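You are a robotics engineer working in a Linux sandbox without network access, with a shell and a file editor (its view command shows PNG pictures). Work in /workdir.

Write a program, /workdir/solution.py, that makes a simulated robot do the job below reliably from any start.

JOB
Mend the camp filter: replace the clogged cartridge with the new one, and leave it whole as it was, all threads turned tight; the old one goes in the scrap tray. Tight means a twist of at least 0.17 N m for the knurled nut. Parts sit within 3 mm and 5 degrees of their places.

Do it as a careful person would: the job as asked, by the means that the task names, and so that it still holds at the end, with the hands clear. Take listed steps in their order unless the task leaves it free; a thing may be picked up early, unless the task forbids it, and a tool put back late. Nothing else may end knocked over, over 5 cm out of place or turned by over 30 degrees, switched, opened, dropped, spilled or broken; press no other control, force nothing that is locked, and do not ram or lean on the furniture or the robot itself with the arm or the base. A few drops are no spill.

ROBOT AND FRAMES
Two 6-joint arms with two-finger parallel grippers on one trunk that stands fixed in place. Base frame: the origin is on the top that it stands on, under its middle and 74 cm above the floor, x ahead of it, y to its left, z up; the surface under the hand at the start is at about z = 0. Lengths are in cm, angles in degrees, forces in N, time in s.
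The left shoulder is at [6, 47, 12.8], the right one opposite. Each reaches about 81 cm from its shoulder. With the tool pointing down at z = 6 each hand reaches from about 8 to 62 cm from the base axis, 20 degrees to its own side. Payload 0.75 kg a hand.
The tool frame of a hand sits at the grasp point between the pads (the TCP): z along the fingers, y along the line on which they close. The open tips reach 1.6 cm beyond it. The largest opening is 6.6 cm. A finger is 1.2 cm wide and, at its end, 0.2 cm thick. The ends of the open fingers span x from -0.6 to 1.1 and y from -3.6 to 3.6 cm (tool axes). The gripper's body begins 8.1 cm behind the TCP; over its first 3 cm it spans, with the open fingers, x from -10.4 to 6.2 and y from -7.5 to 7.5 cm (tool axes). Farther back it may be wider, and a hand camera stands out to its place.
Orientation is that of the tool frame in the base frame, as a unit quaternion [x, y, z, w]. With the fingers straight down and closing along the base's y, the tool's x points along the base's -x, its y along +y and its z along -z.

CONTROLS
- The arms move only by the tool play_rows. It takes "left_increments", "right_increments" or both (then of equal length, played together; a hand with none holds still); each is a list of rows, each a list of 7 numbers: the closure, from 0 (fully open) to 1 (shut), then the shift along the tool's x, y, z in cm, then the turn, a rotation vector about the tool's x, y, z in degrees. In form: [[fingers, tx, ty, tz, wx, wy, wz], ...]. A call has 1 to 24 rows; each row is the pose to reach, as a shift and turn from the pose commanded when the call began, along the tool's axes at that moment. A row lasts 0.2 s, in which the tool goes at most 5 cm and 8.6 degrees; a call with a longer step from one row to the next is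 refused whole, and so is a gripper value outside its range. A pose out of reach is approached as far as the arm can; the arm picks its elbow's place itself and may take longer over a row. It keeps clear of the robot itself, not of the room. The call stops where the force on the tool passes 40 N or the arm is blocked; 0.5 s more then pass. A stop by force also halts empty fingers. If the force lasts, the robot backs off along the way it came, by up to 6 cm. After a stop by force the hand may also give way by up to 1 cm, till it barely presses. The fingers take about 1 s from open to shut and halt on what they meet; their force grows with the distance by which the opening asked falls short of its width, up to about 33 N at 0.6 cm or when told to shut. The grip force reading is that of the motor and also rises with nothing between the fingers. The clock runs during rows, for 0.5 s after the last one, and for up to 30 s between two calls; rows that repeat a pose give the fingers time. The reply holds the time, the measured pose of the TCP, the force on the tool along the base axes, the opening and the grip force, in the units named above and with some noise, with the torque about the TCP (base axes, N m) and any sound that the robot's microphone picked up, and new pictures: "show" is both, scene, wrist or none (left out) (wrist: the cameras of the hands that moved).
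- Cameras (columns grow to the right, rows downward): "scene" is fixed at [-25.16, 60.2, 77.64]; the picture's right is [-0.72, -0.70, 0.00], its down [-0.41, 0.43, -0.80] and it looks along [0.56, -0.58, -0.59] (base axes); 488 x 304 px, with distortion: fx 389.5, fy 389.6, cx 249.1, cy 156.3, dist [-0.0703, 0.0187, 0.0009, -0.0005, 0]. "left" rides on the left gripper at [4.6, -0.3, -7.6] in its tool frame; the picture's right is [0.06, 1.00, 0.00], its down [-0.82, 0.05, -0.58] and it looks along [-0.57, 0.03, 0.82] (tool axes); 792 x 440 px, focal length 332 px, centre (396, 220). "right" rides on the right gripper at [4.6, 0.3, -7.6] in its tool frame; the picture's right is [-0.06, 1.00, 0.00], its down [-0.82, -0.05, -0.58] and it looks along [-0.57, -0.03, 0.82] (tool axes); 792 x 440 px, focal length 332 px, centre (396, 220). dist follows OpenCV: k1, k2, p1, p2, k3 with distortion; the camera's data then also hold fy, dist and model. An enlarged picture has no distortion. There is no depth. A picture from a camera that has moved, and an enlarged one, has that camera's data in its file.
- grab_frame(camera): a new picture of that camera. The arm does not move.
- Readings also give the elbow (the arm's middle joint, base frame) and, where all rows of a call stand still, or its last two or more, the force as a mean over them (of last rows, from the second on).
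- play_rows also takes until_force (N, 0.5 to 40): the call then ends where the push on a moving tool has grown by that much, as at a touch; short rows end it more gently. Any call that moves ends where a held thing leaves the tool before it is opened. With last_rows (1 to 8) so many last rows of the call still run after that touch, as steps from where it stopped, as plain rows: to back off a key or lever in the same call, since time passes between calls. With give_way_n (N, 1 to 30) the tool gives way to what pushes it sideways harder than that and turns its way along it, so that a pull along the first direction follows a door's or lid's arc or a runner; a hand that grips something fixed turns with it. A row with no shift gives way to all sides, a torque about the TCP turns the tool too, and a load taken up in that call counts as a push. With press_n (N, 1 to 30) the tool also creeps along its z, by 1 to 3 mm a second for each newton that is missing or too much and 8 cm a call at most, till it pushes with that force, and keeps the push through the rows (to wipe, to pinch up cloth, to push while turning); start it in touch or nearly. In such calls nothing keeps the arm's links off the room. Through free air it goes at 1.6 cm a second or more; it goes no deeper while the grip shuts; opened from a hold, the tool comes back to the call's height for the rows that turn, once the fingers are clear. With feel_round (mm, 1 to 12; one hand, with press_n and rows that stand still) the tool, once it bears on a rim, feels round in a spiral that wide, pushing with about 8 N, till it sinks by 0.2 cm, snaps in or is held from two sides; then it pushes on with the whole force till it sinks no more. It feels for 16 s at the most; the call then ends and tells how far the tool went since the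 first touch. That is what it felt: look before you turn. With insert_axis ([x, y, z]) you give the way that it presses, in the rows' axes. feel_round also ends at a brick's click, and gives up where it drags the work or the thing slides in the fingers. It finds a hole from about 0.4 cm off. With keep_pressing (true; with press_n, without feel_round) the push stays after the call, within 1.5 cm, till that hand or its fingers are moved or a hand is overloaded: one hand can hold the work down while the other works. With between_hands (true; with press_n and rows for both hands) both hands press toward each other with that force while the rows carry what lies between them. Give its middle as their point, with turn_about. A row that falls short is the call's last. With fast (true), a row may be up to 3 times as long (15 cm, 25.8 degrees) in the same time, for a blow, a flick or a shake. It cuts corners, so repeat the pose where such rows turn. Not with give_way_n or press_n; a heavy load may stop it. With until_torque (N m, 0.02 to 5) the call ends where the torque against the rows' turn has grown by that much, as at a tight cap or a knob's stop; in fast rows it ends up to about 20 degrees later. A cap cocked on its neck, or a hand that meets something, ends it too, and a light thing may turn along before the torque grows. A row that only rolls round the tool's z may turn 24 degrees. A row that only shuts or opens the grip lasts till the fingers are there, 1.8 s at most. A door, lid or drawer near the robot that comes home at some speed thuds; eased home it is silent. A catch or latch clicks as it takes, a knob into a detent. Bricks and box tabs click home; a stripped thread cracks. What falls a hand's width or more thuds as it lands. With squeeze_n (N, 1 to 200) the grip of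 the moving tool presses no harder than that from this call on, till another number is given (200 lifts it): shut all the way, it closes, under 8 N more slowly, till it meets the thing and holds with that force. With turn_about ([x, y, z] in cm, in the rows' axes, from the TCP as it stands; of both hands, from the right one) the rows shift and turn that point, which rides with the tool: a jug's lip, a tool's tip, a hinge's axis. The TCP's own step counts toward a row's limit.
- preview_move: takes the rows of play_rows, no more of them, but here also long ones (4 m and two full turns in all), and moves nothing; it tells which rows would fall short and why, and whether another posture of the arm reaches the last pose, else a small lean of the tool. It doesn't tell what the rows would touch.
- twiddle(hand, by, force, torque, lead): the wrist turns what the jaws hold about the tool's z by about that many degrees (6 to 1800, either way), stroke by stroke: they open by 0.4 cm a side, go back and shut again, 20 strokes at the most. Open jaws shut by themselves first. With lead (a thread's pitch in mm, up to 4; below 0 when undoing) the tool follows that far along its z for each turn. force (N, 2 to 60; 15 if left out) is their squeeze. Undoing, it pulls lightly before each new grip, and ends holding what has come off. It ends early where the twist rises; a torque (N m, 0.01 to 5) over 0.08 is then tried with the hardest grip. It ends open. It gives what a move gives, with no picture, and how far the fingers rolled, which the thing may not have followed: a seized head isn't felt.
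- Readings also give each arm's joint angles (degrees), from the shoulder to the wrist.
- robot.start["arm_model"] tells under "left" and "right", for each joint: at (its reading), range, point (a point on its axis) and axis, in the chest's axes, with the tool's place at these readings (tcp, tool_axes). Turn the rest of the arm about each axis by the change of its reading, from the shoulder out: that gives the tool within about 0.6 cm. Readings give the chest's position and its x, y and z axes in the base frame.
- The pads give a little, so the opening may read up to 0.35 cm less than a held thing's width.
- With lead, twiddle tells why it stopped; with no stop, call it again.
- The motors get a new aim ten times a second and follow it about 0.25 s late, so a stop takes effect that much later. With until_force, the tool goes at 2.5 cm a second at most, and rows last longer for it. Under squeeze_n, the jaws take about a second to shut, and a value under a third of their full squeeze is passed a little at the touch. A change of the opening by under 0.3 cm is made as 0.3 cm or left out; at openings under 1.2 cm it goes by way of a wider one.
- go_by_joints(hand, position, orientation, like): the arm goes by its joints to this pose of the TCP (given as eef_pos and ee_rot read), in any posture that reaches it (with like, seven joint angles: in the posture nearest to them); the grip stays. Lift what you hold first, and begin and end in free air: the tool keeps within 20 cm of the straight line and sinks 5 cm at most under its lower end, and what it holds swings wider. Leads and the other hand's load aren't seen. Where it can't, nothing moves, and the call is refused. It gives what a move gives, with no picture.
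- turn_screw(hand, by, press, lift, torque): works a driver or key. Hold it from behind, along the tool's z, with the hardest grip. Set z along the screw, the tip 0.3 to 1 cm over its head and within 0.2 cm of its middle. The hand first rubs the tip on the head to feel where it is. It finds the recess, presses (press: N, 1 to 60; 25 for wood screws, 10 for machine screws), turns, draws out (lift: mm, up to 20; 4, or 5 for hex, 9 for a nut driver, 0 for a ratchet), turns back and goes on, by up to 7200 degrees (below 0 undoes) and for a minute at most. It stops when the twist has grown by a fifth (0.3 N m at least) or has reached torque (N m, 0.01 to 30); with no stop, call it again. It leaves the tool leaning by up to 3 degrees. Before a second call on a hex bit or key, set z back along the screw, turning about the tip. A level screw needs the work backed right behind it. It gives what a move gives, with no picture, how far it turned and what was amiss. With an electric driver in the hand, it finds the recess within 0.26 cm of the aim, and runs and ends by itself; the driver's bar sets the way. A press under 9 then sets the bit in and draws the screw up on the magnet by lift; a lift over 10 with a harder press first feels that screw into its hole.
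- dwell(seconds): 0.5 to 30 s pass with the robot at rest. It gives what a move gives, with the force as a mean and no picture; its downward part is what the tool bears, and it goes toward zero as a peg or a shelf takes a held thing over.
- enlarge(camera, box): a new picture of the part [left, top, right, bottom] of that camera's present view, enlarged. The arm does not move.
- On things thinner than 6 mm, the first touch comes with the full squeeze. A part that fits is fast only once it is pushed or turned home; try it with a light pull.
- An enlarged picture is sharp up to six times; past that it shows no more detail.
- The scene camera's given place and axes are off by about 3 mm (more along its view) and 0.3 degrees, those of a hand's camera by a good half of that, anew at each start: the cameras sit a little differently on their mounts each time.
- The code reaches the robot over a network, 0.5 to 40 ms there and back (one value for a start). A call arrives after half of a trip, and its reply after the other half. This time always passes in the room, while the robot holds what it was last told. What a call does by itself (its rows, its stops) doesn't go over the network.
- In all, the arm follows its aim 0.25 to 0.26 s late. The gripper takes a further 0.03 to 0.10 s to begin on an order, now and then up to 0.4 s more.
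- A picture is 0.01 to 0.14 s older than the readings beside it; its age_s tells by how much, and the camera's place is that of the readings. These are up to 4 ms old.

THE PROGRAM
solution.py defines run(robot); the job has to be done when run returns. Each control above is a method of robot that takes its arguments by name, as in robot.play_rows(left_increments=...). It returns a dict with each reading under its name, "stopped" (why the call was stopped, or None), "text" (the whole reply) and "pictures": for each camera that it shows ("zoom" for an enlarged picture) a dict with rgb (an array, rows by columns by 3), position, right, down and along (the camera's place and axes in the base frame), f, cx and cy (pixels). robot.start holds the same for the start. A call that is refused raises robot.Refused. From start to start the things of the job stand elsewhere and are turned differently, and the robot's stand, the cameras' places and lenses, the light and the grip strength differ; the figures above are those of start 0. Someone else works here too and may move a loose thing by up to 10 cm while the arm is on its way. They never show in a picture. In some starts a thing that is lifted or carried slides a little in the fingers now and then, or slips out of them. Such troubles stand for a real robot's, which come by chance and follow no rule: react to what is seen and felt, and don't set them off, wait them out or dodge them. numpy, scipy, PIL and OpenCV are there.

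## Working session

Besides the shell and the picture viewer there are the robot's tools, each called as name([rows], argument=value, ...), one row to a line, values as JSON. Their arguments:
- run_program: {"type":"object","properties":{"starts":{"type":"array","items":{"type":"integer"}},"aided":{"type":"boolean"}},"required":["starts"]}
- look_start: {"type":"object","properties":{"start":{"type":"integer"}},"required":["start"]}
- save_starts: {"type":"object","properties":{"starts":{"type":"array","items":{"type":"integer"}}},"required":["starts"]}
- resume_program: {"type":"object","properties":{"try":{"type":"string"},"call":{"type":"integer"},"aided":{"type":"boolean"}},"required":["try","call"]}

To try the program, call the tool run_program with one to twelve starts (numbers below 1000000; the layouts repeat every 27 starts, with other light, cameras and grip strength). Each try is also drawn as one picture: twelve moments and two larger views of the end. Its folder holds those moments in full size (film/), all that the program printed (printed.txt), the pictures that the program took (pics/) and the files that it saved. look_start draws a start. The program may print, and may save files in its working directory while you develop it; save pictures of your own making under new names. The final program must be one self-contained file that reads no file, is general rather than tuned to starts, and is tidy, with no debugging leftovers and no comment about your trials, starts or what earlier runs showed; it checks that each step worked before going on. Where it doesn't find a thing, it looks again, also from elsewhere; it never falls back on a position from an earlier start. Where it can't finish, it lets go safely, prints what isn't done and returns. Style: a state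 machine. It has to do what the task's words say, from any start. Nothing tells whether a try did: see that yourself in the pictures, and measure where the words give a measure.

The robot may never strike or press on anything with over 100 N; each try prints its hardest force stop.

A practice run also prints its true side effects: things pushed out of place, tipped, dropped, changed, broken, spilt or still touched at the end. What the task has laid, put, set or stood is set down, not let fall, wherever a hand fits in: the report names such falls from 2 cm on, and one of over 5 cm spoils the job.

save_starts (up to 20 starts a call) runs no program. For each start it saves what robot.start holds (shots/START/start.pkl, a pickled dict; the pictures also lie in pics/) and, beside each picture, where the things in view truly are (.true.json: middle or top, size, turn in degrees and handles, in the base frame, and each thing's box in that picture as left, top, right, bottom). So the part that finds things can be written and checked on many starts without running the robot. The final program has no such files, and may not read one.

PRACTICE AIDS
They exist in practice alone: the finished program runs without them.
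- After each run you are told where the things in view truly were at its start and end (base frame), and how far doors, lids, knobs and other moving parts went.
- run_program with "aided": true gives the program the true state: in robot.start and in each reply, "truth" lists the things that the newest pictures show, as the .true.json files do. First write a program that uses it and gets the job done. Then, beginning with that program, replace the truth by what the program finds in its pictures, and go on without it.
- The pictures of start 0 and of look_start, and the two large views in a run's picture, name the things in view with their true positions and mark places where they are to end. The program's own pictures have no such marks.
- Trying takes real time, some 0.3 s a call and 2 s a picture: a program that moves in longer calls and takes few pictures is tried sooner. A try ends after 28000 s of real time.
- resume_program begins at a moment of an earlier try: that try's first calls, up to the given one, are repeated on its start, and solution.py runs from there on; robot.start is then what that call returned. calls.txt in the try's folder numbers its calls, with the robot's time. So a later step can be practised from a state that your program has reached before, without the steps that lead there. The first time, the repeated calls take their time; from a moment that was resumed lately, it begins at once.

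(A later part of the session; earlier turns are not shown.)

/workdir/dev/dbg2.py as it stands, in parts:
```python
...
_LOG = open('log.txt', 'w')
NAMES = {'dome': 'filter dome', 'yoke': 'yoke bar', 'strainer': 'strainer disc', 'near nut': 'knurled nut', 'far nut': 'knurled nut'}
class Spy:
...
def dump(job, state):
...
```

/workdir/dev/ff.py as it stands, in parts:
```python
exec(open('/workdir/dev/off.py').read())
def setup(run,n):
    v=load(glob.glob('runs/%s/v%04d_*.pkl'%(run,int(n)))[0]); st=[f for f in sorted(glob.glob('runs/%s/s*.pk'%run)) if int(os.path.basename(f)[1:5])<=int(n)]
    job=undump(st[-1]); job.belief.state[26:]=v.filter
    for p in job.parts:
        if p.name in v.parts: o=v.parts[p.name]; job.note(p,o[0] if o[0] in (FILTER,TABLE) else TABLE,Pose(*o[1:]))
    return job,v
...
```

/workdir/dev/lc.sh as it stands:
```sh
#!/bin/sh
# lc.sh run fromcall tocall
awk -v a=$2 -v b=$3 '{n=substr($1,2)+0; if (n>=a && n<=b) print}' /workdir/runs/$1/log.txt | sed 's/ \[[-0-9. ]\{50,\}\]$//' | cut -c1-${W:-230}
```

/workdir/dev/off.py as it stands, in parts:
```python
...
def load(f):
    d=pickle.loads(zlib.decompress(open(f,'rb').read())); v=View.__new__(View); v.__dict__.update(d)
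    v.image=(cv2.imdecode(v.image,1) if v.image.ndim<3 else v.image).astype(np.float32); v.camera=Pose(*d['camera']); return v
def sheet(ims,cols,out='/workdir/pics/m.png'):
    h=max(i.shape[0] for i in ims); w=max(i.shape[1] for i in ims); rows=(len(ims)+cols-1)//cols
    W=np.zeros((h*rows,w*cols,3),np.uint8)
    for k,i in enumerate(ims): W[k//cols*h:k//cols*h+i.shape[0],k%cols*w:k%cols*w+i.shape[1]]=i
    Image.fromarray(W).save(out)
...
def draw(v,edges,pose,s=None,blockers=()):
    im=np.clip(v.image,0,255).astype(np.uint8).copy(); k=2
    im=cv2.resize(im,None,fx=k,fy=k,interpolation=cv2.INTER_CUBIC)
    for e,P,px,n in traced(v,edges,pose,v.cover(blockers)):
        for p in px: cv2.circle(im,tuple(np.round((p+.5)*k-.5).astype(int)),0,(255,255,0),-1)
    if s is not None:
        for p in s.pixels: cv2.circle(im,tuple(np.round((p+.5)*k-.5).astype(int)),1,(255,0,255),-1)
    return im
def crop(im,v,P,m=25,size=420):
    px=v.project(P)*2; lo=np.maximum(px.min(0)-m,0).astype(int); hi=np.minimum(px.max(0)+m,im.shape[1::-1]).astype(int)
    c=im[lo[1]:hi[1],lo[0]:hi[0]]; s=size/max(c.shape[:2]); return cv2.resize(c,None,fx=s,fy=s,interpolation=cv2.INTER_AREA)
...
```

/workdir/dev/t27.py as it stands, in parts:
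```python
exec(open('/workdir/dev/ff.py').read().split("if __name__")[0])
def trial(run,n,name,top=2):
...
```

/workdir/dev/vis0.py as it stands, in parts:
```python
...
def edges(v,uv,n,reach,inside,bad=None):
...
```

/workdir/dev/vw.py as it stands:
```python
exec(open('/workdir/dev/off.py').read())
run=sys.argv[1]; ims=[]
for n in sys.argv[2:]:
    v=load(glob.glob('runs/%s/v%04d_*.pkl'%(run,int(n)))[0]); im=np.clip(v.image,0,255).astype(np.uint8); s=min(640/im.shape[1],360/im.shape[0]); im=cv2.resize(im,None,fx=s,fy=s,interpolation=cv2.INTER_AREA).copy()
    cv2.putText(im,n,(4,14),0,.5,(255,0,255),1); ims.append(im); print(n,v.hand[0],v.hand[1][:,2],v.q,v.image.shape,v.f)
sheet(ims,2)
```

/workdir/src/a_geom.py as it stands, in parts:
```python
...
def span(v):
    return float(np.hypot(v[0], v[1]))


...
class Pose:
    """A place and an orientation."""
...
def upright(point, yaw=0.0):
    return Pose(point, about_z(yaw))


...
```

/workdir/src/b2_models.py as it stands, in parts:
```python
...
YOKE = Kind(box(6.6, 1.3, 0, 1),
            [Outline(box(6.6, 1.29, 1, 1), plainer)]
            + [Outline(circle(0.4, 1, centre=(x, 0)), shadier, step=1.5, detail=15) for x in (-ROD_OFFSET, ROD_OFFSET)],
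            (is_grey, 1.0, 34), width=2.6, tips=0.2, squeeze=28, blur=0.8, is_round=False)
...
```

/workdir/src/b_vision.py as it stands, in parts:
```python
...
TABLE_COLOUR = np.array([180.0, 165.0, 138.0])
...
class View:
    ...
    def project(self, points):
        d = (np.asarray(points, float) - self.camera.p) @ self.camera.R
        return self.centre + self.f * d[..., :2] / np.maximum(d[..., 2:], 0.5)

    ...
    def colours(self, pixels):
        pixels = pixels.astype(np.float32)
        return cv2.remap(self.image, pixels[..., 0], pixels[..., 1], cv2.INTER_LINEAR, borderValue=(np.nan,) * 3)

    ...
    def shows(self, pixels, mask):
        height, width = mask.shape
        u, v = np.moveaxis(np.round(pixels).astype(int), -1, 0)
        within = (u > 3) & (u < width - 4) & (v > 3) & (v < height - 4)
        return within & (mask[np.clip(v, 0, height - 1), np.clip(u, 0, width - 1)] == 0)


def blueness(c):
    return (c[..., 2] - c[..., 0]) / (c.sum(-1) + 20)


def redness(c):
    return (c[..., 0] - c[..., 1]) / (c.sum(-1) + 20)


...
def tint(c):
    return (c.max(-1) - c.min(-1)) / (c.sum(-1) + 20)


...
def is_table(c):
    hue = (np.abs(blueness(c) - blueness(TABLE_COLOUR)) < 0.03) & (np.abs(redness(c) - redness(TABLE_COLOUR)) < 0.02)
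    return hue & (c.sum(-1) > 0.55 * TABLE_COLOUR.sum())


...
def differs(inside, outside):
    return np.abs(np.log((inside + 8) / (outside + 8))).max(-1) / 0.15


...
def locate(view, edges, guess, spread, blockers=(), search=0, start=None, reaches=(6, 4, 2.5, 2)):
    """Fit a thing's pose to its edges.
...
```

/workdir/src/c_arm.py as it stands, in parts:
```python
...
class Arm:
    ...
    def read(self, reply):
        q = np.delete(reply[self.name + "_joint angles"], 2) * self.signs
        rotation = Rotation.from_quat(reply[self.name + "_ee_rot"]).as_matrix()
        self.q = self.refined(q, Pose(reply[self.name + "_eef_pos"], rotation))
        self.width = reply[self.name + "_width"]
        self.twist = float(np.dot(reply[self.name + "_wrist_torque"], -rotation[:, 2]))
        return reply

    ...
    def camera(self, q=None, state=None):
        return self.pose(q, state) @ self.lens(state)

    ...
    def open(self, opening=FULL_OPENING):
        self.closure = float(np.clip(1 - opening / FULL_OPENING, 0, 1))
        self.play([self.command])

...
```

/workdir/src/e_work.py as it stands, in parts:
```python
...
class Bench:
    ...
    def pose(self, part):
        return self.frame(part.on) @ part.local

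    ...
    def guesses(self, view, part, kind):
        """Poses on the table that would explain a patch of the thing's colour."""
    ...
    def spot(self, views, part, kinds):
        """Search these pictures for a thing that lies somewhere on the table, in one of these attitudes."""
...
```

```bash
cd /workdir; python3 dev/vw.py 039_start20 667 670 673 676 678 680; cp pics/m.png pics/m2.png; python3 dev/vw.py 039_start14 54 56; ls runs/039_start20/v067*; grep -n '"*72[0-4],' runs/039_start5/follow.txt | cut -c1-400; grep '^\[72[0-4],' runs/039_start5/follow.txt; W=330 dev/lc.sh 039_start5 725 800 | grep -v "filter r"
```

```text
667 [ 42.54 -41.85  24.04] [ 0.  0. -1.] [ 7.63  1.57 85.82  1.78 93.3   3.39] (440, 792, 3) 332.2
670 [ 29.55 -37.9   24.13] [ 0. -0. -1.] [ 20.86 -20.46 108.48   1.61  92.63   3.81] (440, 792, 3) 594.1
673 [ 30.38 -29.24  24.04] [ 0.  0. -1.] [ 35.7  -11.36 100.26   1.73  91.57   3.53] (440, 792, 3) 539.3
676 [ 36.11 -43.87  24.03] [ 0. -0. -1.] [  5.56 -10.99  99.93   1.73  91.8    3.34] (440, 792, 3) 527.6
678 [ 32.53 -43.29  24.11] [ 0.  0. -1.] [  7.47 -17.57 106.02   1.9   92.2    3.4 ] (440, 792, 3) 332.2
680 [ 35.32 -34.68  24.09] [ 0. -0. -1.] [22.45 -8.12 96.83  1.68 92.03  3.43] (440, 792, 3) 332.2
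54 [ 36.83 -20.42  20.27] [ 0. -0. -1.] [41.48  8.31 84.22 -0.47 85.03  0.41] (440, 792, 3) 332.2
56 [ 36.9  -20.48  20.26] [ 0. -0. -1.] [  41.34    8.36   84.18   -0.46   85.05 -149.57] (440, 792, 3) 332.2
runs/039_start20/v0670_r.pkl
runs/039_start20/v0672_r.pkl
runs/039_start20/v0673_r.pkl
runs/039_start20/v0675_r.pkl
runs/039_start20/v0676_r.pkl
runs/039_start20/v0678_r.pkl
17:[35, "right", "follow2", 0.0, [35.055, -20.899, 97.723, -0.094, 110.882, -0.106], [66.135, -20.719, 97.599, -0.005, 111.104, -0.006], [68.0, -20.708, 97.591, 0.0, 111.117, -0.0], [68.15, -21.211, 97.158, 0.039, 111.178, 0.04], [68.071, -20.582, 97.383, 0.09, 111.29, 0.312]]
23:[47, "right", "follow2", 0.0, [49.896, -28.039, 119.062, 1.067, 66.878, -0.808], [1.735, -20.738, 94.32, 0.724, 103.606, -1.055], [-0.071, -20.477, 93.45, 0.711, 104.938, -1.064], [-0.221, -20.491, 92.7, 0.616, 105.138, -1.126], [-0.009, -20.408, 93.447, 0.529, 105.159, -1.108]]
37:[75, "right", "follow2", 0.4696969696969697, [31.375, 6.826, 74.812, 0.678, 96.59, -20.882], [49.061, -9.986, 95.414, 0.709, 87.784, -1.973], [50.122, -10.982, 96.486, 0.711, 87.407, -0.838], [50.272, -12.793, 96.576, 0.724, 87.107, -0.638], [50.089, -10.996, 96.269, 0.695, 87.472, -0.806]]
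51:[100, "right", "follow2", 1.0, [72.049, 14.885, 103.051, 0.488, 60.595, -0.673], [72.049, 15.445, 103.051, 0.488, 60.595, -0.673], [72.049, 15.529, 103.051, 0.488, 60.595, -0.673], [72.049, 15.368, 102.721, 0.488, 60.545, -0.673], [72.052, 14.912, 103.006, 0.49, 60.618, -0.672]]
72:[160, "right", "follow2", 0.4242424242424242, [42.289, 9.438, 82.126, 0.819, 85.852, 149.94], [42.289, 9.587, 82.126, 0.819, 85.852, 149.94], [42.289, 9.632, 82.126, 0.819, 85.852, 149.94], [42.289, 9.464, 81.796, 0.819, 85.802, 149.94], [42.138, 9.402, 82.219, 0.824, 85.723, 150.057]]
97:[225, "right", "follow2", 1.0, [50.813, 27.418, 55.721, 0.733, 95.001, -149.926], [50.813, 27.418, 55.721, 0.733, 95.001, -149.926], [50.813, 27.418, 55.721, 0.733, 95.001, -149.926], [50.813, 25.95, 55.391, 0.733, 94.951, -149.926], [50.803, 27.418, 55.721, 0.744, 95.001, -150.27]]
129:[306, "right", "follow2", 0.4696969696969697, [12.589, 13.048, 69.045, 1.199, 96.437, -6.078], [45.803, -15.377, 100.813, 0.722, 88.073, -0.819], [47.048, -16.42, 101.712, 0.704, 88.03, -0.622], [47.198, -18.095, 101.802, 0.573, 87.73, -0.422], [47.03, -16.446, 101.606, 0.404, 87.998, -0.313]]
131:[312, "right", "follow2", 0.0, [47.284, 19.198, 62.586, 0.597, 96.482, -41.502], [46.723, 14.215, 71.742, 1.362, 86.715, -9.234], [46.689, 13.916, 72.289, 1.408, 86.13, -7.298], [46.539, 11.499, 72.379, 1.628, 85.83, -7.098], [46.608, 13.802, 72.415, 1.594, 85.987, -7.619]]
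142:[332, "right", "follow2", 1.0, [46.806, 21.985, 40.382, 1.299, 110.702, -7.193], [-10.721, -12.225, 84.925, 0.751, 99.498, -1.103], [-12.048, -12.938, 85.619, 0.739, 99.497, -0.963], [-12.198, -14.641, 85.709, 0.646, 99.435, -0.763], [-11.938, -13.014, 85.681, 0.566, 99.37, -0.931]]
165:[368, "right", "follow2", 0.1969696969696969, [46.917, 18.785, 64.97, 0.94, 94.36, -6.999], [46.937, 19.035, 78.899, 0.822, 80.314, -6.878], [46.939, 19.203, 79.723, 0.813, 79.332, -6.867], [46.946, 18.996, 79.813, 0.748, 79.032, -6.791], [46.979, 19.315, 79.407, 0.691, 79.484, -6.894]]
166:[370, "right", "follow2", 0.1969696969696969, [46.939, 19.321, 79.375, 0.719, 79.468, -6.903], [46.972, 19.753, 82.399, 0.814, 76.145, -7.168], [46.974, 19.794, 82.613, 0.821, 75.899, -7.189], [46.987, 19.589, 82.703, 0.874, 75.599, -7.324], [46.949, 19.696, 82.721, 0.742, 75.502, -7.173]]
169:[376, "right", "follow2", 1.0, [46.927, 19.076, 79.497, 0.984, 79.943, -6.897], [46.927, 18.724, 65.718, 0.983, 94.073, -6.859], [46.927, 18.871, 64.418, 0.983, 95.227, -6.856], [46.927, 18.665, 63.668, 0.986, 95.427, -6.835], [46.979, 18.804, 64.789, 0.9, 94.954, -6.877]]
185:[401, "right", "follow2", 1.0, [78.306, 34.384, 29.988, 0.711, 108.388, 63.813], [78.416, 32.023, 66.566, 0.72, 79.349, 63.92], [78.421, 32.451, 67.209, 0.72, 78.5, 63.924], [78.444, 32.195, 67.299, 0.722, 78.2, 63.948], [78.342, 32.337, 67.565, 0.765, 78.187, 63.849]]
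196:[419, "left", "follow2", 0.13636363636363624, [-77.09, 19.643, 64.391, 1.217, 96.059, -65.495], [-77.13, 21.609, 84.426, 1.256, 73.877, -65.592], [-77.133, 21.931, 85.108, 1.258, 72.864, -65.597], [-77.143, 21.722, 85.198, 1.273, 72.564, -65.635], [-77.092, 21.881, 84.983, 1.399, 72.974, -65.732]]
251:[517, "right", "follow2", 0.1969696969696969, [79.944, -25.722, 112.934, 0.781, 93.157, -0.67], [79.861, -20.002, 110.807, 0.779, 87.801, -0.856], [79.849, -19.145, 110.441, 0.779, 87.044, -0.884], [79.787, -19.177, 109.691, 0.778, 86.744, -1.07], [79.786, -19.045, 110.261, 0.691, 87.307, -0.811]]
277:[561, "right", "follow2", 1.0, [-0.02, 16.653, 66.596, 0.793, 95.926, -0.802], [45.676, 19.181, 62.575, 0.807, 96.972, -6.913], [46.818, 19.244, 62.473, 0.807, 97.0, -7.066], [46.968, 19.037, 61.723, 0.809, 97.18, -7.266], [46.843, 19.17, 62.767, 0.881, 96.784, -7.081]]
279:[564, "right", "follow2", 1.0, [46.822, 18.767, 76.125, 0.727, 83.721, -7.187], [46.838, 18.951, 77.909, 0.762, 81.816, -7.13], [46.841, 18.985, 78.168, 0.767, 81.533, -7.121], [46.853, 18.779, 78.258, 0.805, 81.233, -7.066], [46.894, 19.107, 78.088, 0.722, 81.548, -7.168]]
283:[569, "right", "follow2", 1.0, [46.908, 20.155, 79.223, 0.836, 80.296, -7.176], [46.908, 20.649, 79.223, 0.836, 80.296, -7.176], [46.908, 20.723, 79.223, 0.836, 80.296, -7.176], [46.908, 20.511, 78.893, 0.836, 80.246, -7.176], [46.911, 20.191, 79.214, 0.825, 80.204, -7.175]]
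285:[573, "right", "follow2", 0.10606060606060597, [46.901, 20.183, 79.194, 0.743, 80.102, -7.174], [46.901, 19.432, 73.717, 0.743, 86.329, -7.172], [46.901, 19.417, 73.457, 0.742, 86.604, -7.172], [46.901, 17.453, 72.707, 0.742, 86.804, -7.171], [46.896, 19.374, 73.485, 0.723, 86.678, -7.115]]
301:[600, "right", "follow2", 1.0, [46.482, 15.425, 62.705, 1.797, 94.818, -7.067], [46.482, 15.921, 62.705, 1.797, 94.818, -7.067], [46.482, 15.995, 62.705, 1.797, 94.818, -7.067], [46.482, 15.804, 62.375, 1.797, 94.768, -7.067], [46.464, 16.231, 62.722, 1.81, 94.905, -7.059]]
302:[601, "right", "follow2", 1.0, [46.464, 16.231, 62.722, 1.81, 94.905, -7.059], [46.506, 14.288, 83.734, 1.665, 74.673, -7.434], [46.508, 14.33, 84.221, 1.662, 74.11, -7.443], [46.514, 14.144, 84.311, 1.641, 73.81, -7.505], [46.549, 14.577, 84.08, 1.501, 74.105, -7.353]]
309:[611, "right", "follow2", 0.0, [46.494, 15.71, 84.895, 1.718, 73.193, -7.383], [46.494, 14.721, 77.417, 1.693, 81.659, -7.246], [46.494, 14.711, 77.135, 1.693, 81.951, -7.242], [46.494, 13.039, 76.385, 1.689, 82.151, -7.211], [46.499, 14.552, 77.218, 1.81, 82.061, -7.164]]
348:[680, "right", "follow2", 1.0, [42.287, 9.921, 76.344, 0.893, 91.824, -150.999], [42.231, 9.997, 76.724, 0.953, 91.383, -151.107], [42.214, 10.021, 76.836, 0.971, 91.251, -151.14], [42.131, 9.626, 76.926, 1.105, 90.951, -151.34], [42.289, 9.975, 76.693, 0.902, 91.224, -151.0]]
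366:[716, "right", "follow2", 1.0, [51.046, 28.901, 47.778, 0.797, 101.122, -150.662], [50.841, 28.278, 51.239, 1.049, 98.664, -151.262], [50.811, 28.204, 51.723, 1.086, 98.311, -151.354], [50.661, 25.503, 51.813, 1.306, 98.011, -151.554], [50.768, 27.99, 51.934, 1.335, 98.032, -151.294]]
382:[752, "right", "follow2", 1.0, [51.096, 29.213, 47.886, 0.535, 100.816, -150.974], [50.985, 28.414, 51.359, 0.776, 98.375, -151.153], [50.969, 28.312, 51.848, 0.812, 98.024, -151.182], [50.886, 25.607, 51.938, 1.032, 97.724, -151.374], [51.006, 28.105, 51.827, 0.892, 97.835, -151.38]]
406:[822, "right", "follow2", 0.4242424242424242, [51.213, 29.05, 48.387, 1.18, 100.828, 148.1], [42.753, 10.307, 76.558, 0.815, 91.329, 0.798], [42.637, 10.054, 76.9, 0.81, 91.239, -1.21], [42.487, 7.724, 76.99, 0.774, 90.939, -1.41], [42.758, 9.871, 76.859, 0.582, 91.049, -0.903]]
410:[834, "right", "follow2", 0.4242424242424242, [42.776, 10.073, 81.443, 1.009, 86.42, -149.681], [42.776, 10.073, 81.443, 1.009, 86.42, -149.681], [42.744, 9.86, 81.595, 0.866, 86.722, -151.174], [42.594, 7.533, 81.685, 0.646, 86.922, -151.374], [42.693, 9.677, 81.81, 0.586, 86.529, -150.895]]
414:[850, "right", "follow2", 0.4242424242424242, [42.591, 10.169, 81.536, 1.016, 86.92, -149.505], [42.591, 10.169, 81.536, 1.016, 86.92, -149.505], [42.72, 9.771, 82.103, 0.882, 86.31, -150.951], [42.87, 7.447, 82.193, 0.662, 86.01, -151.151], [42.723, 9.687, 82.102, 0.586, 86.22, -150.925]]
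416:[858, "right", "follow2", 0.4242424242424242, [42.689, 9.708, 82.033, 0.815, 86.131, -149.605], [42.689, 9.708, 82.033, 0.815, 86.131, -149.605], [42.721, 9.788, 82.267, 0.885, 86.135, -150.942], [42.871, 9.619, 82.357, 1.105, 86.12, -151.142], [42.78, 9.644, 82.413, 0.799, 86.089, -150.871]]
418:[865, "right", "follow2", 0.4242424242424242, [42.682, 9.962, 82.397, 0.755, 86.096, -149.291], [42.682, 9.962, 82.397, 0.755, 86.096, -149.291], [42.747, 9.722, 82.533, 0.885, 85.932, -151.151], [42.897, 7.399, 82.623, 1.105, 85.632, -151.351], [42.695, 9.433, 82.775, 1.103, 85.57, -151.188]]
422:[874, "right", "follow2", 0.4242424242424242, [42.768, 9.766, 78.178, 0.815, 90.428, -0.9], [42.752, 9.74, 78.378, 0.869, 90.112, -1.093], [42.747, 9.732, 78.438, 0.885, 90.017, -1.151], [42.723, 8.211, 78.528, 1.005, 89.717, -1.351], [42.763, 9.785, 78.594, 0.78, 89.888, -1.124]]
431:[910, "right", "follow2", 0.4242424242424242, [51.401, 27.156, 55.386, 0.722, 95.345, -149.065], [51.401, 27.156, 55.386, 0.722, 95.345, -149.065], [51.336, 27.35, 55.83, 0.793, 94.96, -151.146], [51.186, 27.111, 55.92, 1.013, 94.66, -151.346], [51.232, 27.345, 55.906, 1.013, 94.639, -151.079]]
432:[921, "right", "follow2", 1.0, [51.018, 27.512, 56.053, 0.829, 94.763, -107.907], [51.018, 27.512, 56.053, 0.829, 94.763, -107.907], [51.018, 27.512, 56.053, 0.829, 94.763, -107.907], [51.018, 26.042, 55.723, 0.829, 94.713, -107.907], [51.015, 27.473, 56.098, 0.813, 94.701, -107.597]]
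433:[923, "right", "follow2", 0.4242424242424242, [51.026, 27.433, 56.286, 0.653, 94.723, -107.977], [51.026, 28.493, 49.998, 0.651, 99.949, -107.99], [51.026, 28.722, 48.93, 0.65, 100.79, -107.992], [51.026, 28.481, 48.18, 0.647, 100.99, -108.006], [51.022, 28.331, 49.831, 0.616, 100.214, -107.998]]
439:[933, "right", "follow2", 0.0, [17.079, 11.281, 129.745, 65.52, 41.596, -122.289], [23.036, 14.863, 123.841, 65.384, 40.899, -118.087], [23.242, 15.006, 123.601, 65.357, 40.885, -117.922], [23.392, 14.906, 122.851, 65.164, 40.724, -117.722], [21.906, 14.91, 124.151, 64.149, 40.012, -117.978]]
441:[936, "right", "follow2", 0.0, [21.907, 14.945, 124.088, 64.128, 39.904, -118.088], [16.226, 10.199, 126.119, 60.328, 46.055, -118.16], [15.872, 9.929, 126.206, 60.098, 46.448, -118.163], [15.722, 8.033, 126.296, 59.878, 46.648, -118.183], [16.028, 9.91, 126.354, 60.037, 46.037, -118.3]]
442:[937, "right", "follow2", 0.0, [16.028, 9.91, 126.354, 60.037, 46.037, -118.3], [16.028, -6.669, 109.012, 43.669, 67.972, -87.622], [16.028, -6.918, 108.017, 43.369, 68.887, -86.727], [16.028, -8.81, 107.267, 43.149, 69.087, -86.527], [16.183, -7.052, 108.109, 42.731, 68.721, -86.273]]
443:[939, "right", "follow2", 0.0, [16.177, -7.079, 108.076, 42.723, 68.799, -86.495], [48.392, -11.407, 96.754, 1.77, 87.552, -2.963], [49.135, -11.523, 96.711, 0.825, 87.782, -1.038], [49.285, -13.321, 95.961, 0.605, 87.982, -0.838], [48.845, -11.637, 96.815, 0.96, 87.877, -1.514]]
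[733 930s] view_filter
[735 935s] == STATE start_nuts 22:01:21
[739 939s] unscrew far nut
[742 943s]  nod 0.40 -> 0.32 z 20.86 F [-0.4, 0.6, 3.5]
[742 943s]  settled [ 0.   -0.03  0.08] [-0.36  0.02 -0.54]
[743 944s]  shut 2.28 18.5 F [-8.2, -9.5, 0.5]
[744 947s]  roll -300 q6 -149.8 lag -0.7 twist 0.02 2.28 F [-4.4, -6.9, 0.3]
[745 949s]  nod -0.50 -> -0.62 z 21.34 F [4.4, 6.1, -3.7]
[747 951s] start_nut far nut
[748 951s]  sees far nut True 95/0.70 [-0.04  0.06  2.06] tilt [-0.53 -0.06] true [37.1, -8.9, 21.9] tilt 1 err [-0.2  -0.01  0.03]
[751 953s]  sees far nut True 96/0.71 [-0.03  0.06  2.05] tilt [-0.38 -0.04] true [37.3, -8.6, 21.5] tilt 1 err [-0.23 -0.07  0.01]
[751 953s]  line_up far nut 200.99 0.75 [0. 0. 0.]
[753 954s]   sees far nut True 88/0.65 [-0.04  0.06  2.07] tilt [-0.31 -0.52] true [37.2, -8.6, 20.4] tilt 1 err [-0.23  0.01  0.03]
[756 959s]   settled [0.04 0.06 0.17] [ 0.56 -0.24  0.05]
[757 959s]   sees far nut True 89/0.66 [-0.03  0.06  2.06] tilt [-0.52 -0.96] true [37.2, -8.6, 20.1] tilt 1 err [-0.23 -0.08  0.01]
[762 969s]  nod 1.04 -> 0.73 z 20.67 F [1.2, 0.9, 10.0]
[763 971s]  roll 70 q6 -81.6 lag 0.4 twist 0.06 2.16 F [-2.0, -3.9, 9.1]
[765 973s]  nod -0.50 -> -0.02 z 20.68 F [3.6, 3.5, -12.7]
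[767 977s]  roll 230 q6 147.9 lag 0.6 twist 0.08 2.13 F [1.2, 1.8, -6.6]
[769 978s] == STATE start_nuts 22:02:20
[769 978s] == STATE run_nuts_down 22:02:20
[775 988s] run_down far nut
[778 991s]  settled [0.01 0.08 0.  ] [0.15 0.05 0.05]
[779 992s]  shut 2.28 18.9 F [3.1, 5.3, 11.2]
[780 995s]  roll 300 q6 147.8 lag 0.8 twist 0.04 2.28 F [-3.3, -3.4, 1.0]
[786 1002s]  nod 0.15 -> 0.13 z 20.63 F [-4.4, -7.9, -0.6]
[786 1002s]  settled [ 0.06 -0.05  0.02] [-0.21 -0.08 -0.23]
[787 1003s]  shut 2.28 18.7 F [-4.5, -6.4, -0.5]
[788 1007s]  roll 300 q6 148.2 lag 0.7 twist 0.05 2.16 F [-3.0, -2.4, -0.1]
[793 1012s]  settled [ 0.   -0.07 -0.04] [-0.22  0.17  0.11]
[794 1014s]  shut 2.28 18.3 F [17.0, 23.0, 8.2]
[795 1017s]  roll 300 q6 148.3 lag 0.9 twist 0.03 2.28 F [11.5, 16.9, 0.1]
[800 1023s]  settled [-0.07 -0.06  0.04] [0.11 0.12 0.1 ]
```

View /workdir/pics/m2.png

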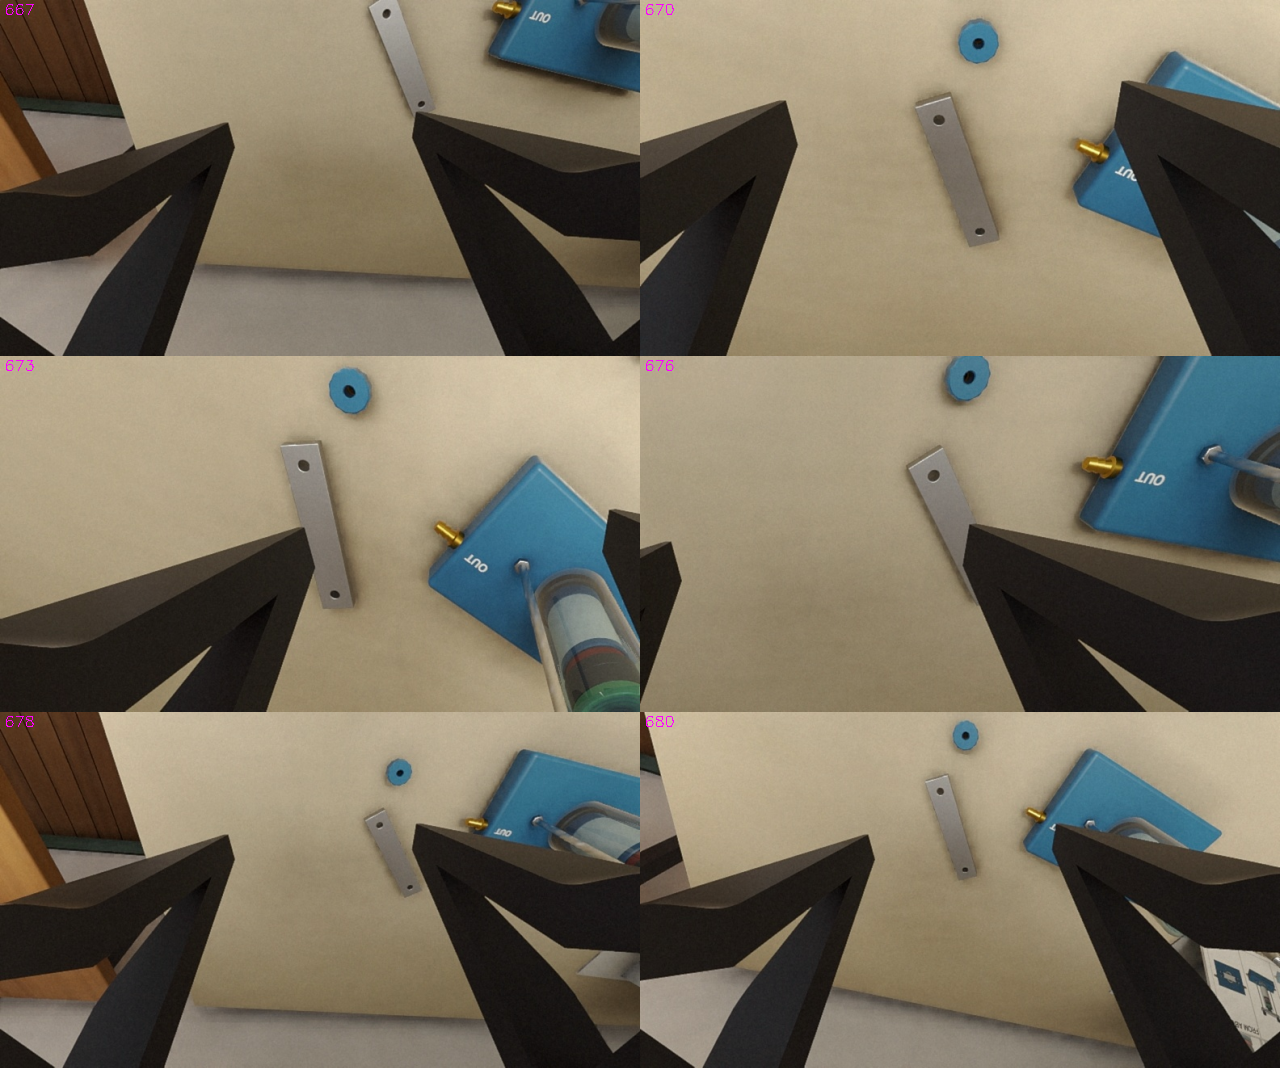

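View /workdir/pics/m.png

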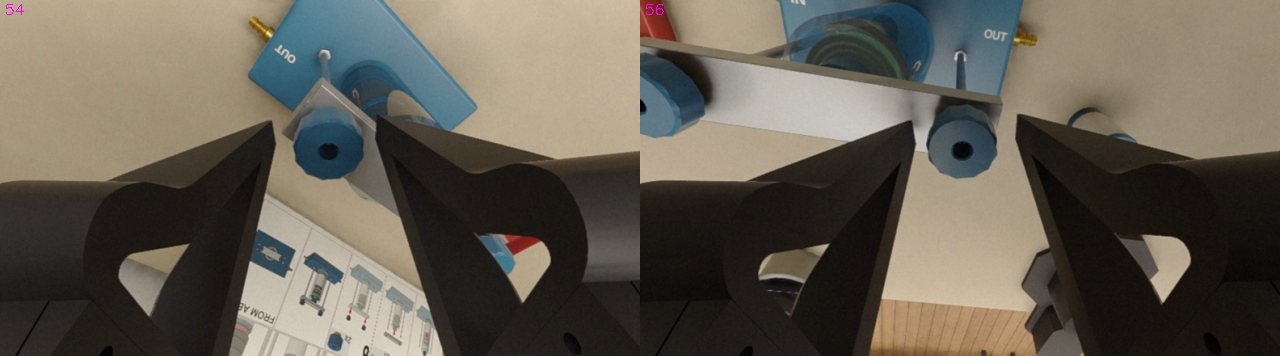

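```bash
cd /workdir; cat dev/ff.py; cat > dev/t30.py <<'E'
exec(open('/workdir/dev/off.py').read())
import random
out=[];tab=[]
fs=glob.glob('runs/039_*/v*.pkl')+glob.glob('runs/033_*/v*.pkl'); random.seed(1); random.shuffle(fs)
for f in fs[:2500]:
    d=pickle.loads(zlib.decompress(open(f,'rb').read()))
    T=d['truth'].get('yoke bar')
    if not T or T[0]['centre'][2]>1 or 'yoke' not in d['parts']: continue
    on,p,R=d['parts']['yoke']
    P=upright([*T[0]['centre'][:2],0],T[0]['yaw'])
    if on!='table' or d['hand'][0][2]<20: continue
    v=load(f)
    if span(p-P.p)<1.5: P=Pose(p,R)
    pts=P(np.array([[x,0,1] for x in np.linspace(-4,4,9)])); px=v.project(pts)
    if not v.shows(px,v.hidden).all() or np.linalg.norm(v.camera.p-P.p)>45: continue
    c=v.colours(px[None])[0]
    out.append([np.median(tint(c)),np.median(blueness(c)),np.median(redness(c)),np.median(c.sum(-1))/TABLE_COLOUR.sum()]); 
    if out[-1][0]>0.035: print(f,np.array(out[-1])*100)
out=np.array(out); print(len(out)); print(np.percentile(out,[0,5,25,50,75,95,100],axis=0)*100)
print(tint(TABLE_COLOUR),blueness(TABLE_COLOUR),redness(TABLE_COLOUR))
E
python3 dev/t30.py
```

```text
exec(open('/workdir/dev/off.py').read())
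def setup(run,n):
    v=load(glob.glob('runs/%s/v%04d_*.pkl'%(run,int(n)))[0]); st=[f for f in sorted(glob.glob('runs/%s/s*.pk'%run)) if int(os.path.basename(f)[1:5])<=int(n)]
    job=undump(st[-1]); job.belief.state[26:]=v.filter
    for p in job.parts:
        if p.name in v.parts: o=v.parts[p.name]; job.note(p,o[0] if o[0] in (FILTER,TABLE) else TABLE,Pose(*o[1:]))
    return job,v
if __name__=='__main__':
  ims=[]
  for a in sys.argv[1:]:
    run,n,*what=a.split(':'); job,v=setup(run,n)
    if not what:
        bl=[job.cloud(p) for p in job.others(job.tray)]; F=job.belief.filter(); E=BASE.edges+ROD_EDGES; s=locate(v,E,F,[.1,.1,.1,.2,.2,.2],bl); print(a,s.matched,s.share)
        ims.append(cv2.resize(draw(v,E,s.pose,s,bl),(792,440),interpolation=cv2.INTER_AREA))
    else:
        p=next(p for p in job.parts if p.name==what[0].replace('_',' ')); kind=p.kind.standing if len(what)<2 else Fallen(p.kind.standing,float(what[1])); P=Pose(*v.parts[p.name][1:])
        s=locate(v,kind.edges,P,[.4,.4,.4,3,3,3],search=14); print(a,s.matched,s.share,[(t['centre'],t['tilt']) for t in v.truth.get({'dome':'filter dome','far nut':'knurled nut','near nut':'knurled nut'}.get(p.name,p.name),[])],P.p)
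        ims.append(crop(draw(v,kind.edges,s.pose,s),v,s.pose(kind.body),m=60,size=395))
  sheet(ims,2 if any(i.shape[1]>500 for i in ims) else 4)
runs/039_start12/v0501_r.pkl [ 3.51 -3.51  1.54 90.27]
runs/039_start20/v0688_r.pkl [ 5.6  -5.6   2.65 66.14]
runs/039_start20/v0680_r.pkl [ 4.31 -4.31  1.88 72.78]
runs/039_start20/v0678_r.pkl [ 4.64 -4.64  2.03 67.23]
runs/039_start0/v0383_r.pkl [ 4.04 -4.04  1.56 76.6 ]
runs/039_start20/v0794_r.pkl [ 3.92 -3.92  1.65 79.89]
runs/039_start2/v0385_r.pkl [ 3.76 -3.76  1.64 84.06]
runs/039_start20/v0812_r.pkl [ 4.25 -4.25  2.05 69.8 ]
runs/039_start20/v0759_r.pkl [ 4.34 -4.34  2.17 70.04]
runs/033_start15/v0488_r.pkl [10.09 -2.46 -9.59 40.36]
runs/039_start20/v0670_r.pkl [ 5.94 -5.94  2.68 67.55]
runs/039_start14/v0535_r.pkl [ 4.23 -4.23  1.86 74.18]
runs/039_start1/v0390_r.pkl [ 3.55 -3.55  1.4  83.44]
runs/039_start20/v0819_r.pkl [ 5.01 -5.01  2.13 67.34]
runs/039_start14/v0297_r.pkl [ 4.2  -4.2   1.8  75.61]
runs/039_start14/v0510_r.pkl [ 4.36 -4.36  1.88 77.11]
runs/039_start2/v0305_r.pkl [ 3.63 -3.63  1.28 92.94]
runs/039_start20/v0693_r.pkl [ 4.59 -4.59  2.14 68.03]
runs/039_start20/v0820_r.pkl [ 5.12 -5.12  2.56 68.66]
runs/039_start20/v0687_r.pkl [ 5.37 -5.37  2.57 71.9 ]
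runs/039_start20/v0753_r.pkl [ 5.48 -5.48  2.74 63.86]
runs/039_start2/v0504_r.pkl [ 3.55 -3.55  1.53 83.42]
runs/039_start2/v0667_r.pkl [ 3.63 -3.63  1.58 87.04]
runs/039_start14/v0295_r.pkl [ 4.39 -4.39  1.77 74.34]
runs/039_start20/v0816_r.pkl [ 6.   -6.    2.85 60.97]
runs/039_start20/v0735_r.pkl [ 5.91 -5.91  2.78 63.26]
runs/033_start15/v0476_r.pkl [ 3.79 -3.79  1.69 82.48]
runs/039_start1/v0606_r.pkl [ 3.66 -3.66  1.39 87.03]
runs/039_start20/v0817_r.pkl [ 5.83 -5.83  2.72 63.43]
runs/039_start0/v0395_r.pkl [ 34.44  34.44 -18.63  29.8 ]
runs/039_start20/v0751_r.pkl [ 6.22 -6.22  2.95 59.08]
runs/039_start5/v0319_r.pkl [ 3.52 -3.52  1.56 88.22]
runs/039_start20/v0805_r.pkl [ 4.24 -4.24  2.15 69.08]
runs/039_start20/v0748_r.pkl [ 3.69 -3.69  1.53 70.6 ]
runs/039_start20/v0814_r.pkl [ 3.95 -3.95  1.73 79.71]
runs/039_start20/v0746_r.pkl [ 4.13 -4.13  1.91 71.09]
runs/039_start2/v0615_r.pkl [ 3.57 -3.57  1.56 89.  ]
runs/039_start14/v0281_r.pkl [ 4.4  -4.4   1.93 71.09]
runs/039_start26/v0535_r.pkl [ 3.65 -3.65  1.29 92.13]
runs/039_start20/v0685_r.pkl [ 5.29 -5.29  2.66 72.13]
runs/039_start20/v0831_r.pkl [ 5.75 -5.75  2.67 68.08]
runs/039_start20/v0801_r.pkl [ 5.7  -5.7   2.59 63.43]
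runs/039_start2/v0718_r.pkl [ 3.75 -3.75  1.64 84.22]
runs/039_start2/v0613_r.pkl [ 3.92 -3.92  1.72 80.27]
128
[[  1.33  -6.22 -18.63  29.8 ]
 [  2.    -5.67   0.79  63.58]
 [  2.57  -3.71   1.16  78.03]
 [  3.15  -3.13   1.36  84.14]
 [  3.76  -2.54   1.59  88.92]
 [  5.8   -1.98   2.67  99.99]
 [ 34.44  34.44   2.95 123.52]]
0.08349900596421471 -0.08349900596421471 0.02982107355864811
```

```bash
cd /workdir; cat > dev/t30.py <<'E'
exec(open('/workdir/dev/off.py').read())
import random
out=[];keepf=[]
fs=glob.glob('runs/039_*/v*.pkl')+glob.glob('runs/038_*/v*.pkl')+glob.glob('runs/033_*/v*.pkl'); random.seed(1); random.shuffle(fs)
for f in fs[:6000]:
    d=pickle.loads(zlib.decompress(open(f,'rb').read()))
    T=d['truth'].get('yoke bar')
    if not T or T[0]['centre'][2]>1 or 'yoke' not in d['parts']: continue
    on,p,R=d['parts']['yoke']
    P=upright([*T[0]['centre'][:2],0],T[0]['yaw'])
    if on!='table' or d['hand'][0][2]<20: continue
    v=load(f)
    if span(p-P.p)<1.5: P=Pose(p,R)
    pts=P(np.array([[x,0,1] for x in np.linspace(-6.3,6.3,9)])); px=v.project(pts)
    if not v.shows(px,v.hidden).all() or np.linalg.norm(v.camera.p-P.p)>45: continue
    c=v.colours(px[None])[0]
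    t=v.colours(v.project(P(np.array([[x,y,0] for x in np.linspace(-4,4,9) for y in (-3.2,3.2)])))[None])[0]; t=t[is_table(t)]
    if len(t)<4 or np.median(tint(c))>.07: continue
    out.append([np.median(tint(c)),np.median(tint(t)),np.median(tint(t))-np.median(tint(c)),np.median(tint(c))/np.median(tint(t)),np.median(c.sum(-1))/np.median(t.sum(-1))]); keepf.append((f,P.p,P.yaw))
out=np.array(out); print(len(out)); print(np.percentile(out,[0,5,25,50,75,95,100],axis=0)*100)
pickle.dump(keepf,open('dev/yokes.pk','wb'))
E
python3 dev/t30.py
```

```text
212
[[  1.35   7.72   3.56  16.64  70.93]
 [  2.02   8.1    4.07  23.79  72.94]
 [  2.77   8.5    5.05  32.52  84.65]
 [  3.24   8.71   5.41  36.73  90.71]
 [  3.76   9.13   5.8   43.12  93.04]
 [  5.65   9.77   6.53  57.7   97.15]
 [  6.26  10.1    6.99  63.36 115.73]]
```

```bash
cd /workdir; cat > dev/t31.py <<'E'
exec(open('/workdir/dev/ff.py').read().split("if __name__")[0])
L=pickle.load(open('dev/yokes.pk','rb'))[:120]
def thr(t): return lambda c:(tint(c)<t)&(c.sum(-1)>0.4*TABLE_COLOUR.sum())
def rel(c):
    y=tint(c).astype(np.float32); around=cv2.dilate(np.where(is_table(c),y,0).astype(np.float32),np.ones((61,61),np.uint8))
    return (y<np.maximum(around-0.03,0.035))&(c.sum(-1)>0.4*TABLE_COLOUR.sum())
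tests={'.035':thr(.035),'.05':thr(.05),'.06':thr(.06),'.066':thr(.066),'.072':thr(.072),'rel':rel}
res={k:[0,0,0] for k in tests}
for f,p,yaw in L:
    job,v=setup(f.split('/')[1],os.path.basename(f)[1:5])
    for k,t in tests.items():
        YOKE.patch=(t,1.0,34); job.yoke.local=None
        ok=job.spot([v],job.yoke,[YOKE])
        good=ok and span(job.yoke.local.p-p)<1.5
        res[k][0 if good else 1 if ok else 2]+=1
        if not good and k in('.066','rel'): print(k,f,ok,ok and job.yoke.local.p-p)
print(res)
E
python3 dev/t31.py
```

```text
.066 runs/039_start20/v0817_r.pkl False False
rel runs/039_start20/v0817_r.pkl False False
.066 runs/039_start20/v0754_r.pkl False False
rel runs/039_start20/v0754_r.pkl False False
.066 runs/039_start20/v0831_r.pkl False False
rel runs/039_start20/v0831_r.pkl False False
.066 runs/039_start20/v0693_r.pkl False False
rel runs/039_start20/v0693_r.pkl False False
.066 runs/039_start20/v0685_r.pkl False False
rel runs/039_start20/v0685_r.pkl False False
.066 runs/039_start20/v0736_r.pkl False False
rel runs/039_start20/v0736_r.pkl False False
.066 runs/039_start2/v0615_r.pkl False False
.066 runs/039_start20/v0670_r.pkl False False
rel runs/039_start20/v0670_r.pkl False False
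.066 runs/039_start20/v0687_r.pkl False False
rel runs/039_start20/v0687_r.pkl False False
.066 runs/039_start20/v0820_r.pkl False False
rel runs/039_start20/v0820_r.pkl False False
.066 runs/039_start20/v0825_r.pkl False False
rel runs/039_start20/v0825_r.pkl False False
rel runs/033_start7/v0444_r.pkl False False
.066 runs/039_start20/v0688_r.pkl False False
rel runs/039_start20/v0688_r.pkl False False
.066 runs/039_start20/v0699_r.pkl False False
rel runs/039_start20/v0699_r.pkl False False
.066 runs/038_start2/v0618_r.pkl True [-1.47 -0.83  0.14]
rel runs/038_start2/v0618_r.pkl True [-1.47 -0.83  0.14]
.066 runs/039_start20/v0669_r.pkl False False
rel runs/039_start20/v0669_r.pkl False False
rel runs/039_start5/v0316_r.pkl False False
rel runs/039_start16/v0649_r.pkl True [-1.7   0.47 -0.03]
.066 runs/039_start20/v0678_r.pkl False False
rel runs/039_start20/v0678_r.pkl False False
rel runs/039_start20/v0748_r.pkl True [-1.07 -1.1  -0.08]
.066 runs/039_start2/v0611_r.pkl False False
rel runs/039_start2/v0611_r.pkl False False
.066 runs/039_start20/v0739_r.pkl False False
rel runs/039_start20/v0739_r.pkl False False
.066 runs/039_start14/v0295_r.pkl False False
rel runs/039_start14/v0295_r.pkl False False
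rel runs/038_start2/v0622_r.pkl True [-2.8  -1.41  0.1 ]
rel runs/033_start17/v0438_r.pkl False False
rel runs/039_start16/v0517_r.pkl True [-1.82 -0.39 -0.03]
rel runs/038_start4/v0765_r.pkl False False
.066 runs/039_start20/v0735_r.pkl False False
rel runs/039_start20/v0735_r.pkl False False
.066 runs/039_start2/v0619_r.pkl False False
rel runs/039_start2/v0619_r.pkl False False
.066 runs/039_start20/v0753_r.pkl False False
rel runs/039_start20/v0753_r.pkl False False
.066 runs/039_start20/v0802_r.pkl False False
rel runs/039_start20/v0802_r.pkl False False
.066 runs/039_start20/v0759_r.pkl False False
rel runs/039_start20/v0759_r.pkl False False
.066 runs/039_start2/v0613_r.pkl False False
rel runs/039_start2/v0613_r.pkl False False
.066 runs/039_start20/v0744_r.pkl False False
rel runs/039_start20/v0744_r.pkl False False
.066 runs/039_start20/v0738_r.pkl False False
rel runs/039_start20/v0738_r.pkl False False
.066 runs/039_start14/v0535_r.pkl True [-2.15 -0.86  0.07]
{'.035': [70, 7, 43], '.05': [90, 2, 28], '.06': [93, 1, 26], '.066': [92, 2, 26], '.072': [92, 2, 26], 'rel': [86, 5, 29]}
```

```bash
cd /workdir; grep -n "greyer\|plainer\|is_grey" src/*.py; cat > dev/t31.py <<'E'
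exec(open('/workdir/dev/ff.py').read().split("if __name__")[0])
L=pickle.load(open('dev/yokes.pk','rb'))
def thr(t): return lambda c:(tint(c)<t)&(c.sum(-1)>0.4*TABLE_COLOUR.sum())
def mk(lim,cap,den):
    def t(i,o):
        g=np.where(i.sum(-1) > 0.3 * TABLE_COLOUR.sum(), (np.minimum(tint(o), cap) - tint(i)) / den, 0)
        return np.where(tint(i)<lim,np.maximum(g,.7*differs(i,o)),0)
    return t
tests={'old':(.035,plainer),'a':(.062,mk(.068,.08,.04)),'b':(.066,mk(.068,.1,.04)),'c':(.07,mk(.072,.1,.04)),'d':(.066,mk(.068,.1,.035))}
res={k:[0,0,0] for k in tests}; ims=[]
for f,p,yaw in L:
    job,v=setup(f.split('/')[1],os.path.basename(f)[1:5])
    for k,(t,e) in tests.items():
        YOKE.patch=(thr(t),1.0,34); job.yoke.local=None; YOKE.edges[0].test=e
        ok=job.spot([v],job.yoke,[YOKE])
        good=ok and span(job.yoke.local.p-p)<1.5
        res[k][0 if good else 1 if ok else 2]+=1
        if not good and k=='b':
            G=job.guesses(v,job.yoke,YOKE); P=upright(p,yaw); s=locate(v,YOKE.edges,P,[1,1,.15,.05,.05,10],search=20,reaches=(10,6,4,2.5,2))
            print(k,f,ok,ok and job.yoke.local.p-p,len(G),s.matched,s.share)
            ims.append(crop(draw(v,YOKE.edges,s.pose,s),v,s.pose(YOKE.body),m=60,size=300))
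print(res); sheet(ims[:20],5)
E
python3 dev/t31.py
```

```text
src/b2_models.py:88:            [Outline(box(6.6, 1.29, 1, 1), plainer)]
src/b2_models.py:90:            (is_grey, 1.0, 34), width=2.6, tips=0.2, squeeze=28, blur=0.8, is_round=False)
src/b_vision.py:110:def is_grey(c):
src/b_vision.py:169:def greyer(inside, outside):
src/b_vision.py:177:def plainer(inside, outside):
src/b_vision.py:178:    return np.where(tint(inside) < 0.05, np.maximum(greyer(inside, outside), 0.7 * differs(inside, outside)), 0)
b runs/039_start2/v0615_r.pkl False False 0 85 0.9770114942528736
b runs/033_start7/v0444_r.pkl True [-1.66 -0.84  0.39] 3 72 1.0
b runs/039_start2/v0611_r.pkl False False 1 100 0.9803921568627451
b runs/039_start14/v0295_r.pkl False False 0 67 0.9178082191780822
b runs/039_start2/v0619_r.pkl False False 1 82 0.9879518072289156
b runs/039_start2/v0613_r.pkl False False 0 72 0.9473684210526315
b runs/038_start2/v0614_r.pkl True [-1.54 -0.94  0.14] 3 98 0.9702970297029703
b runs/038_start14/v0274_r.pkl False False 0 58 0.8055555555555556
b runs/039_start14/v0293_r.pkl False False 1 93 0.9587628865979382
b runs/038_start14/v0272_r.pkl False False 0 94 0.9791666666666666
{'old': [136, 11, 65], 'a': [199, 1, 12], 'b': [202, 2, 8], 'c': [204, 1, 7], 'd': [203, 1, 8]}
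```

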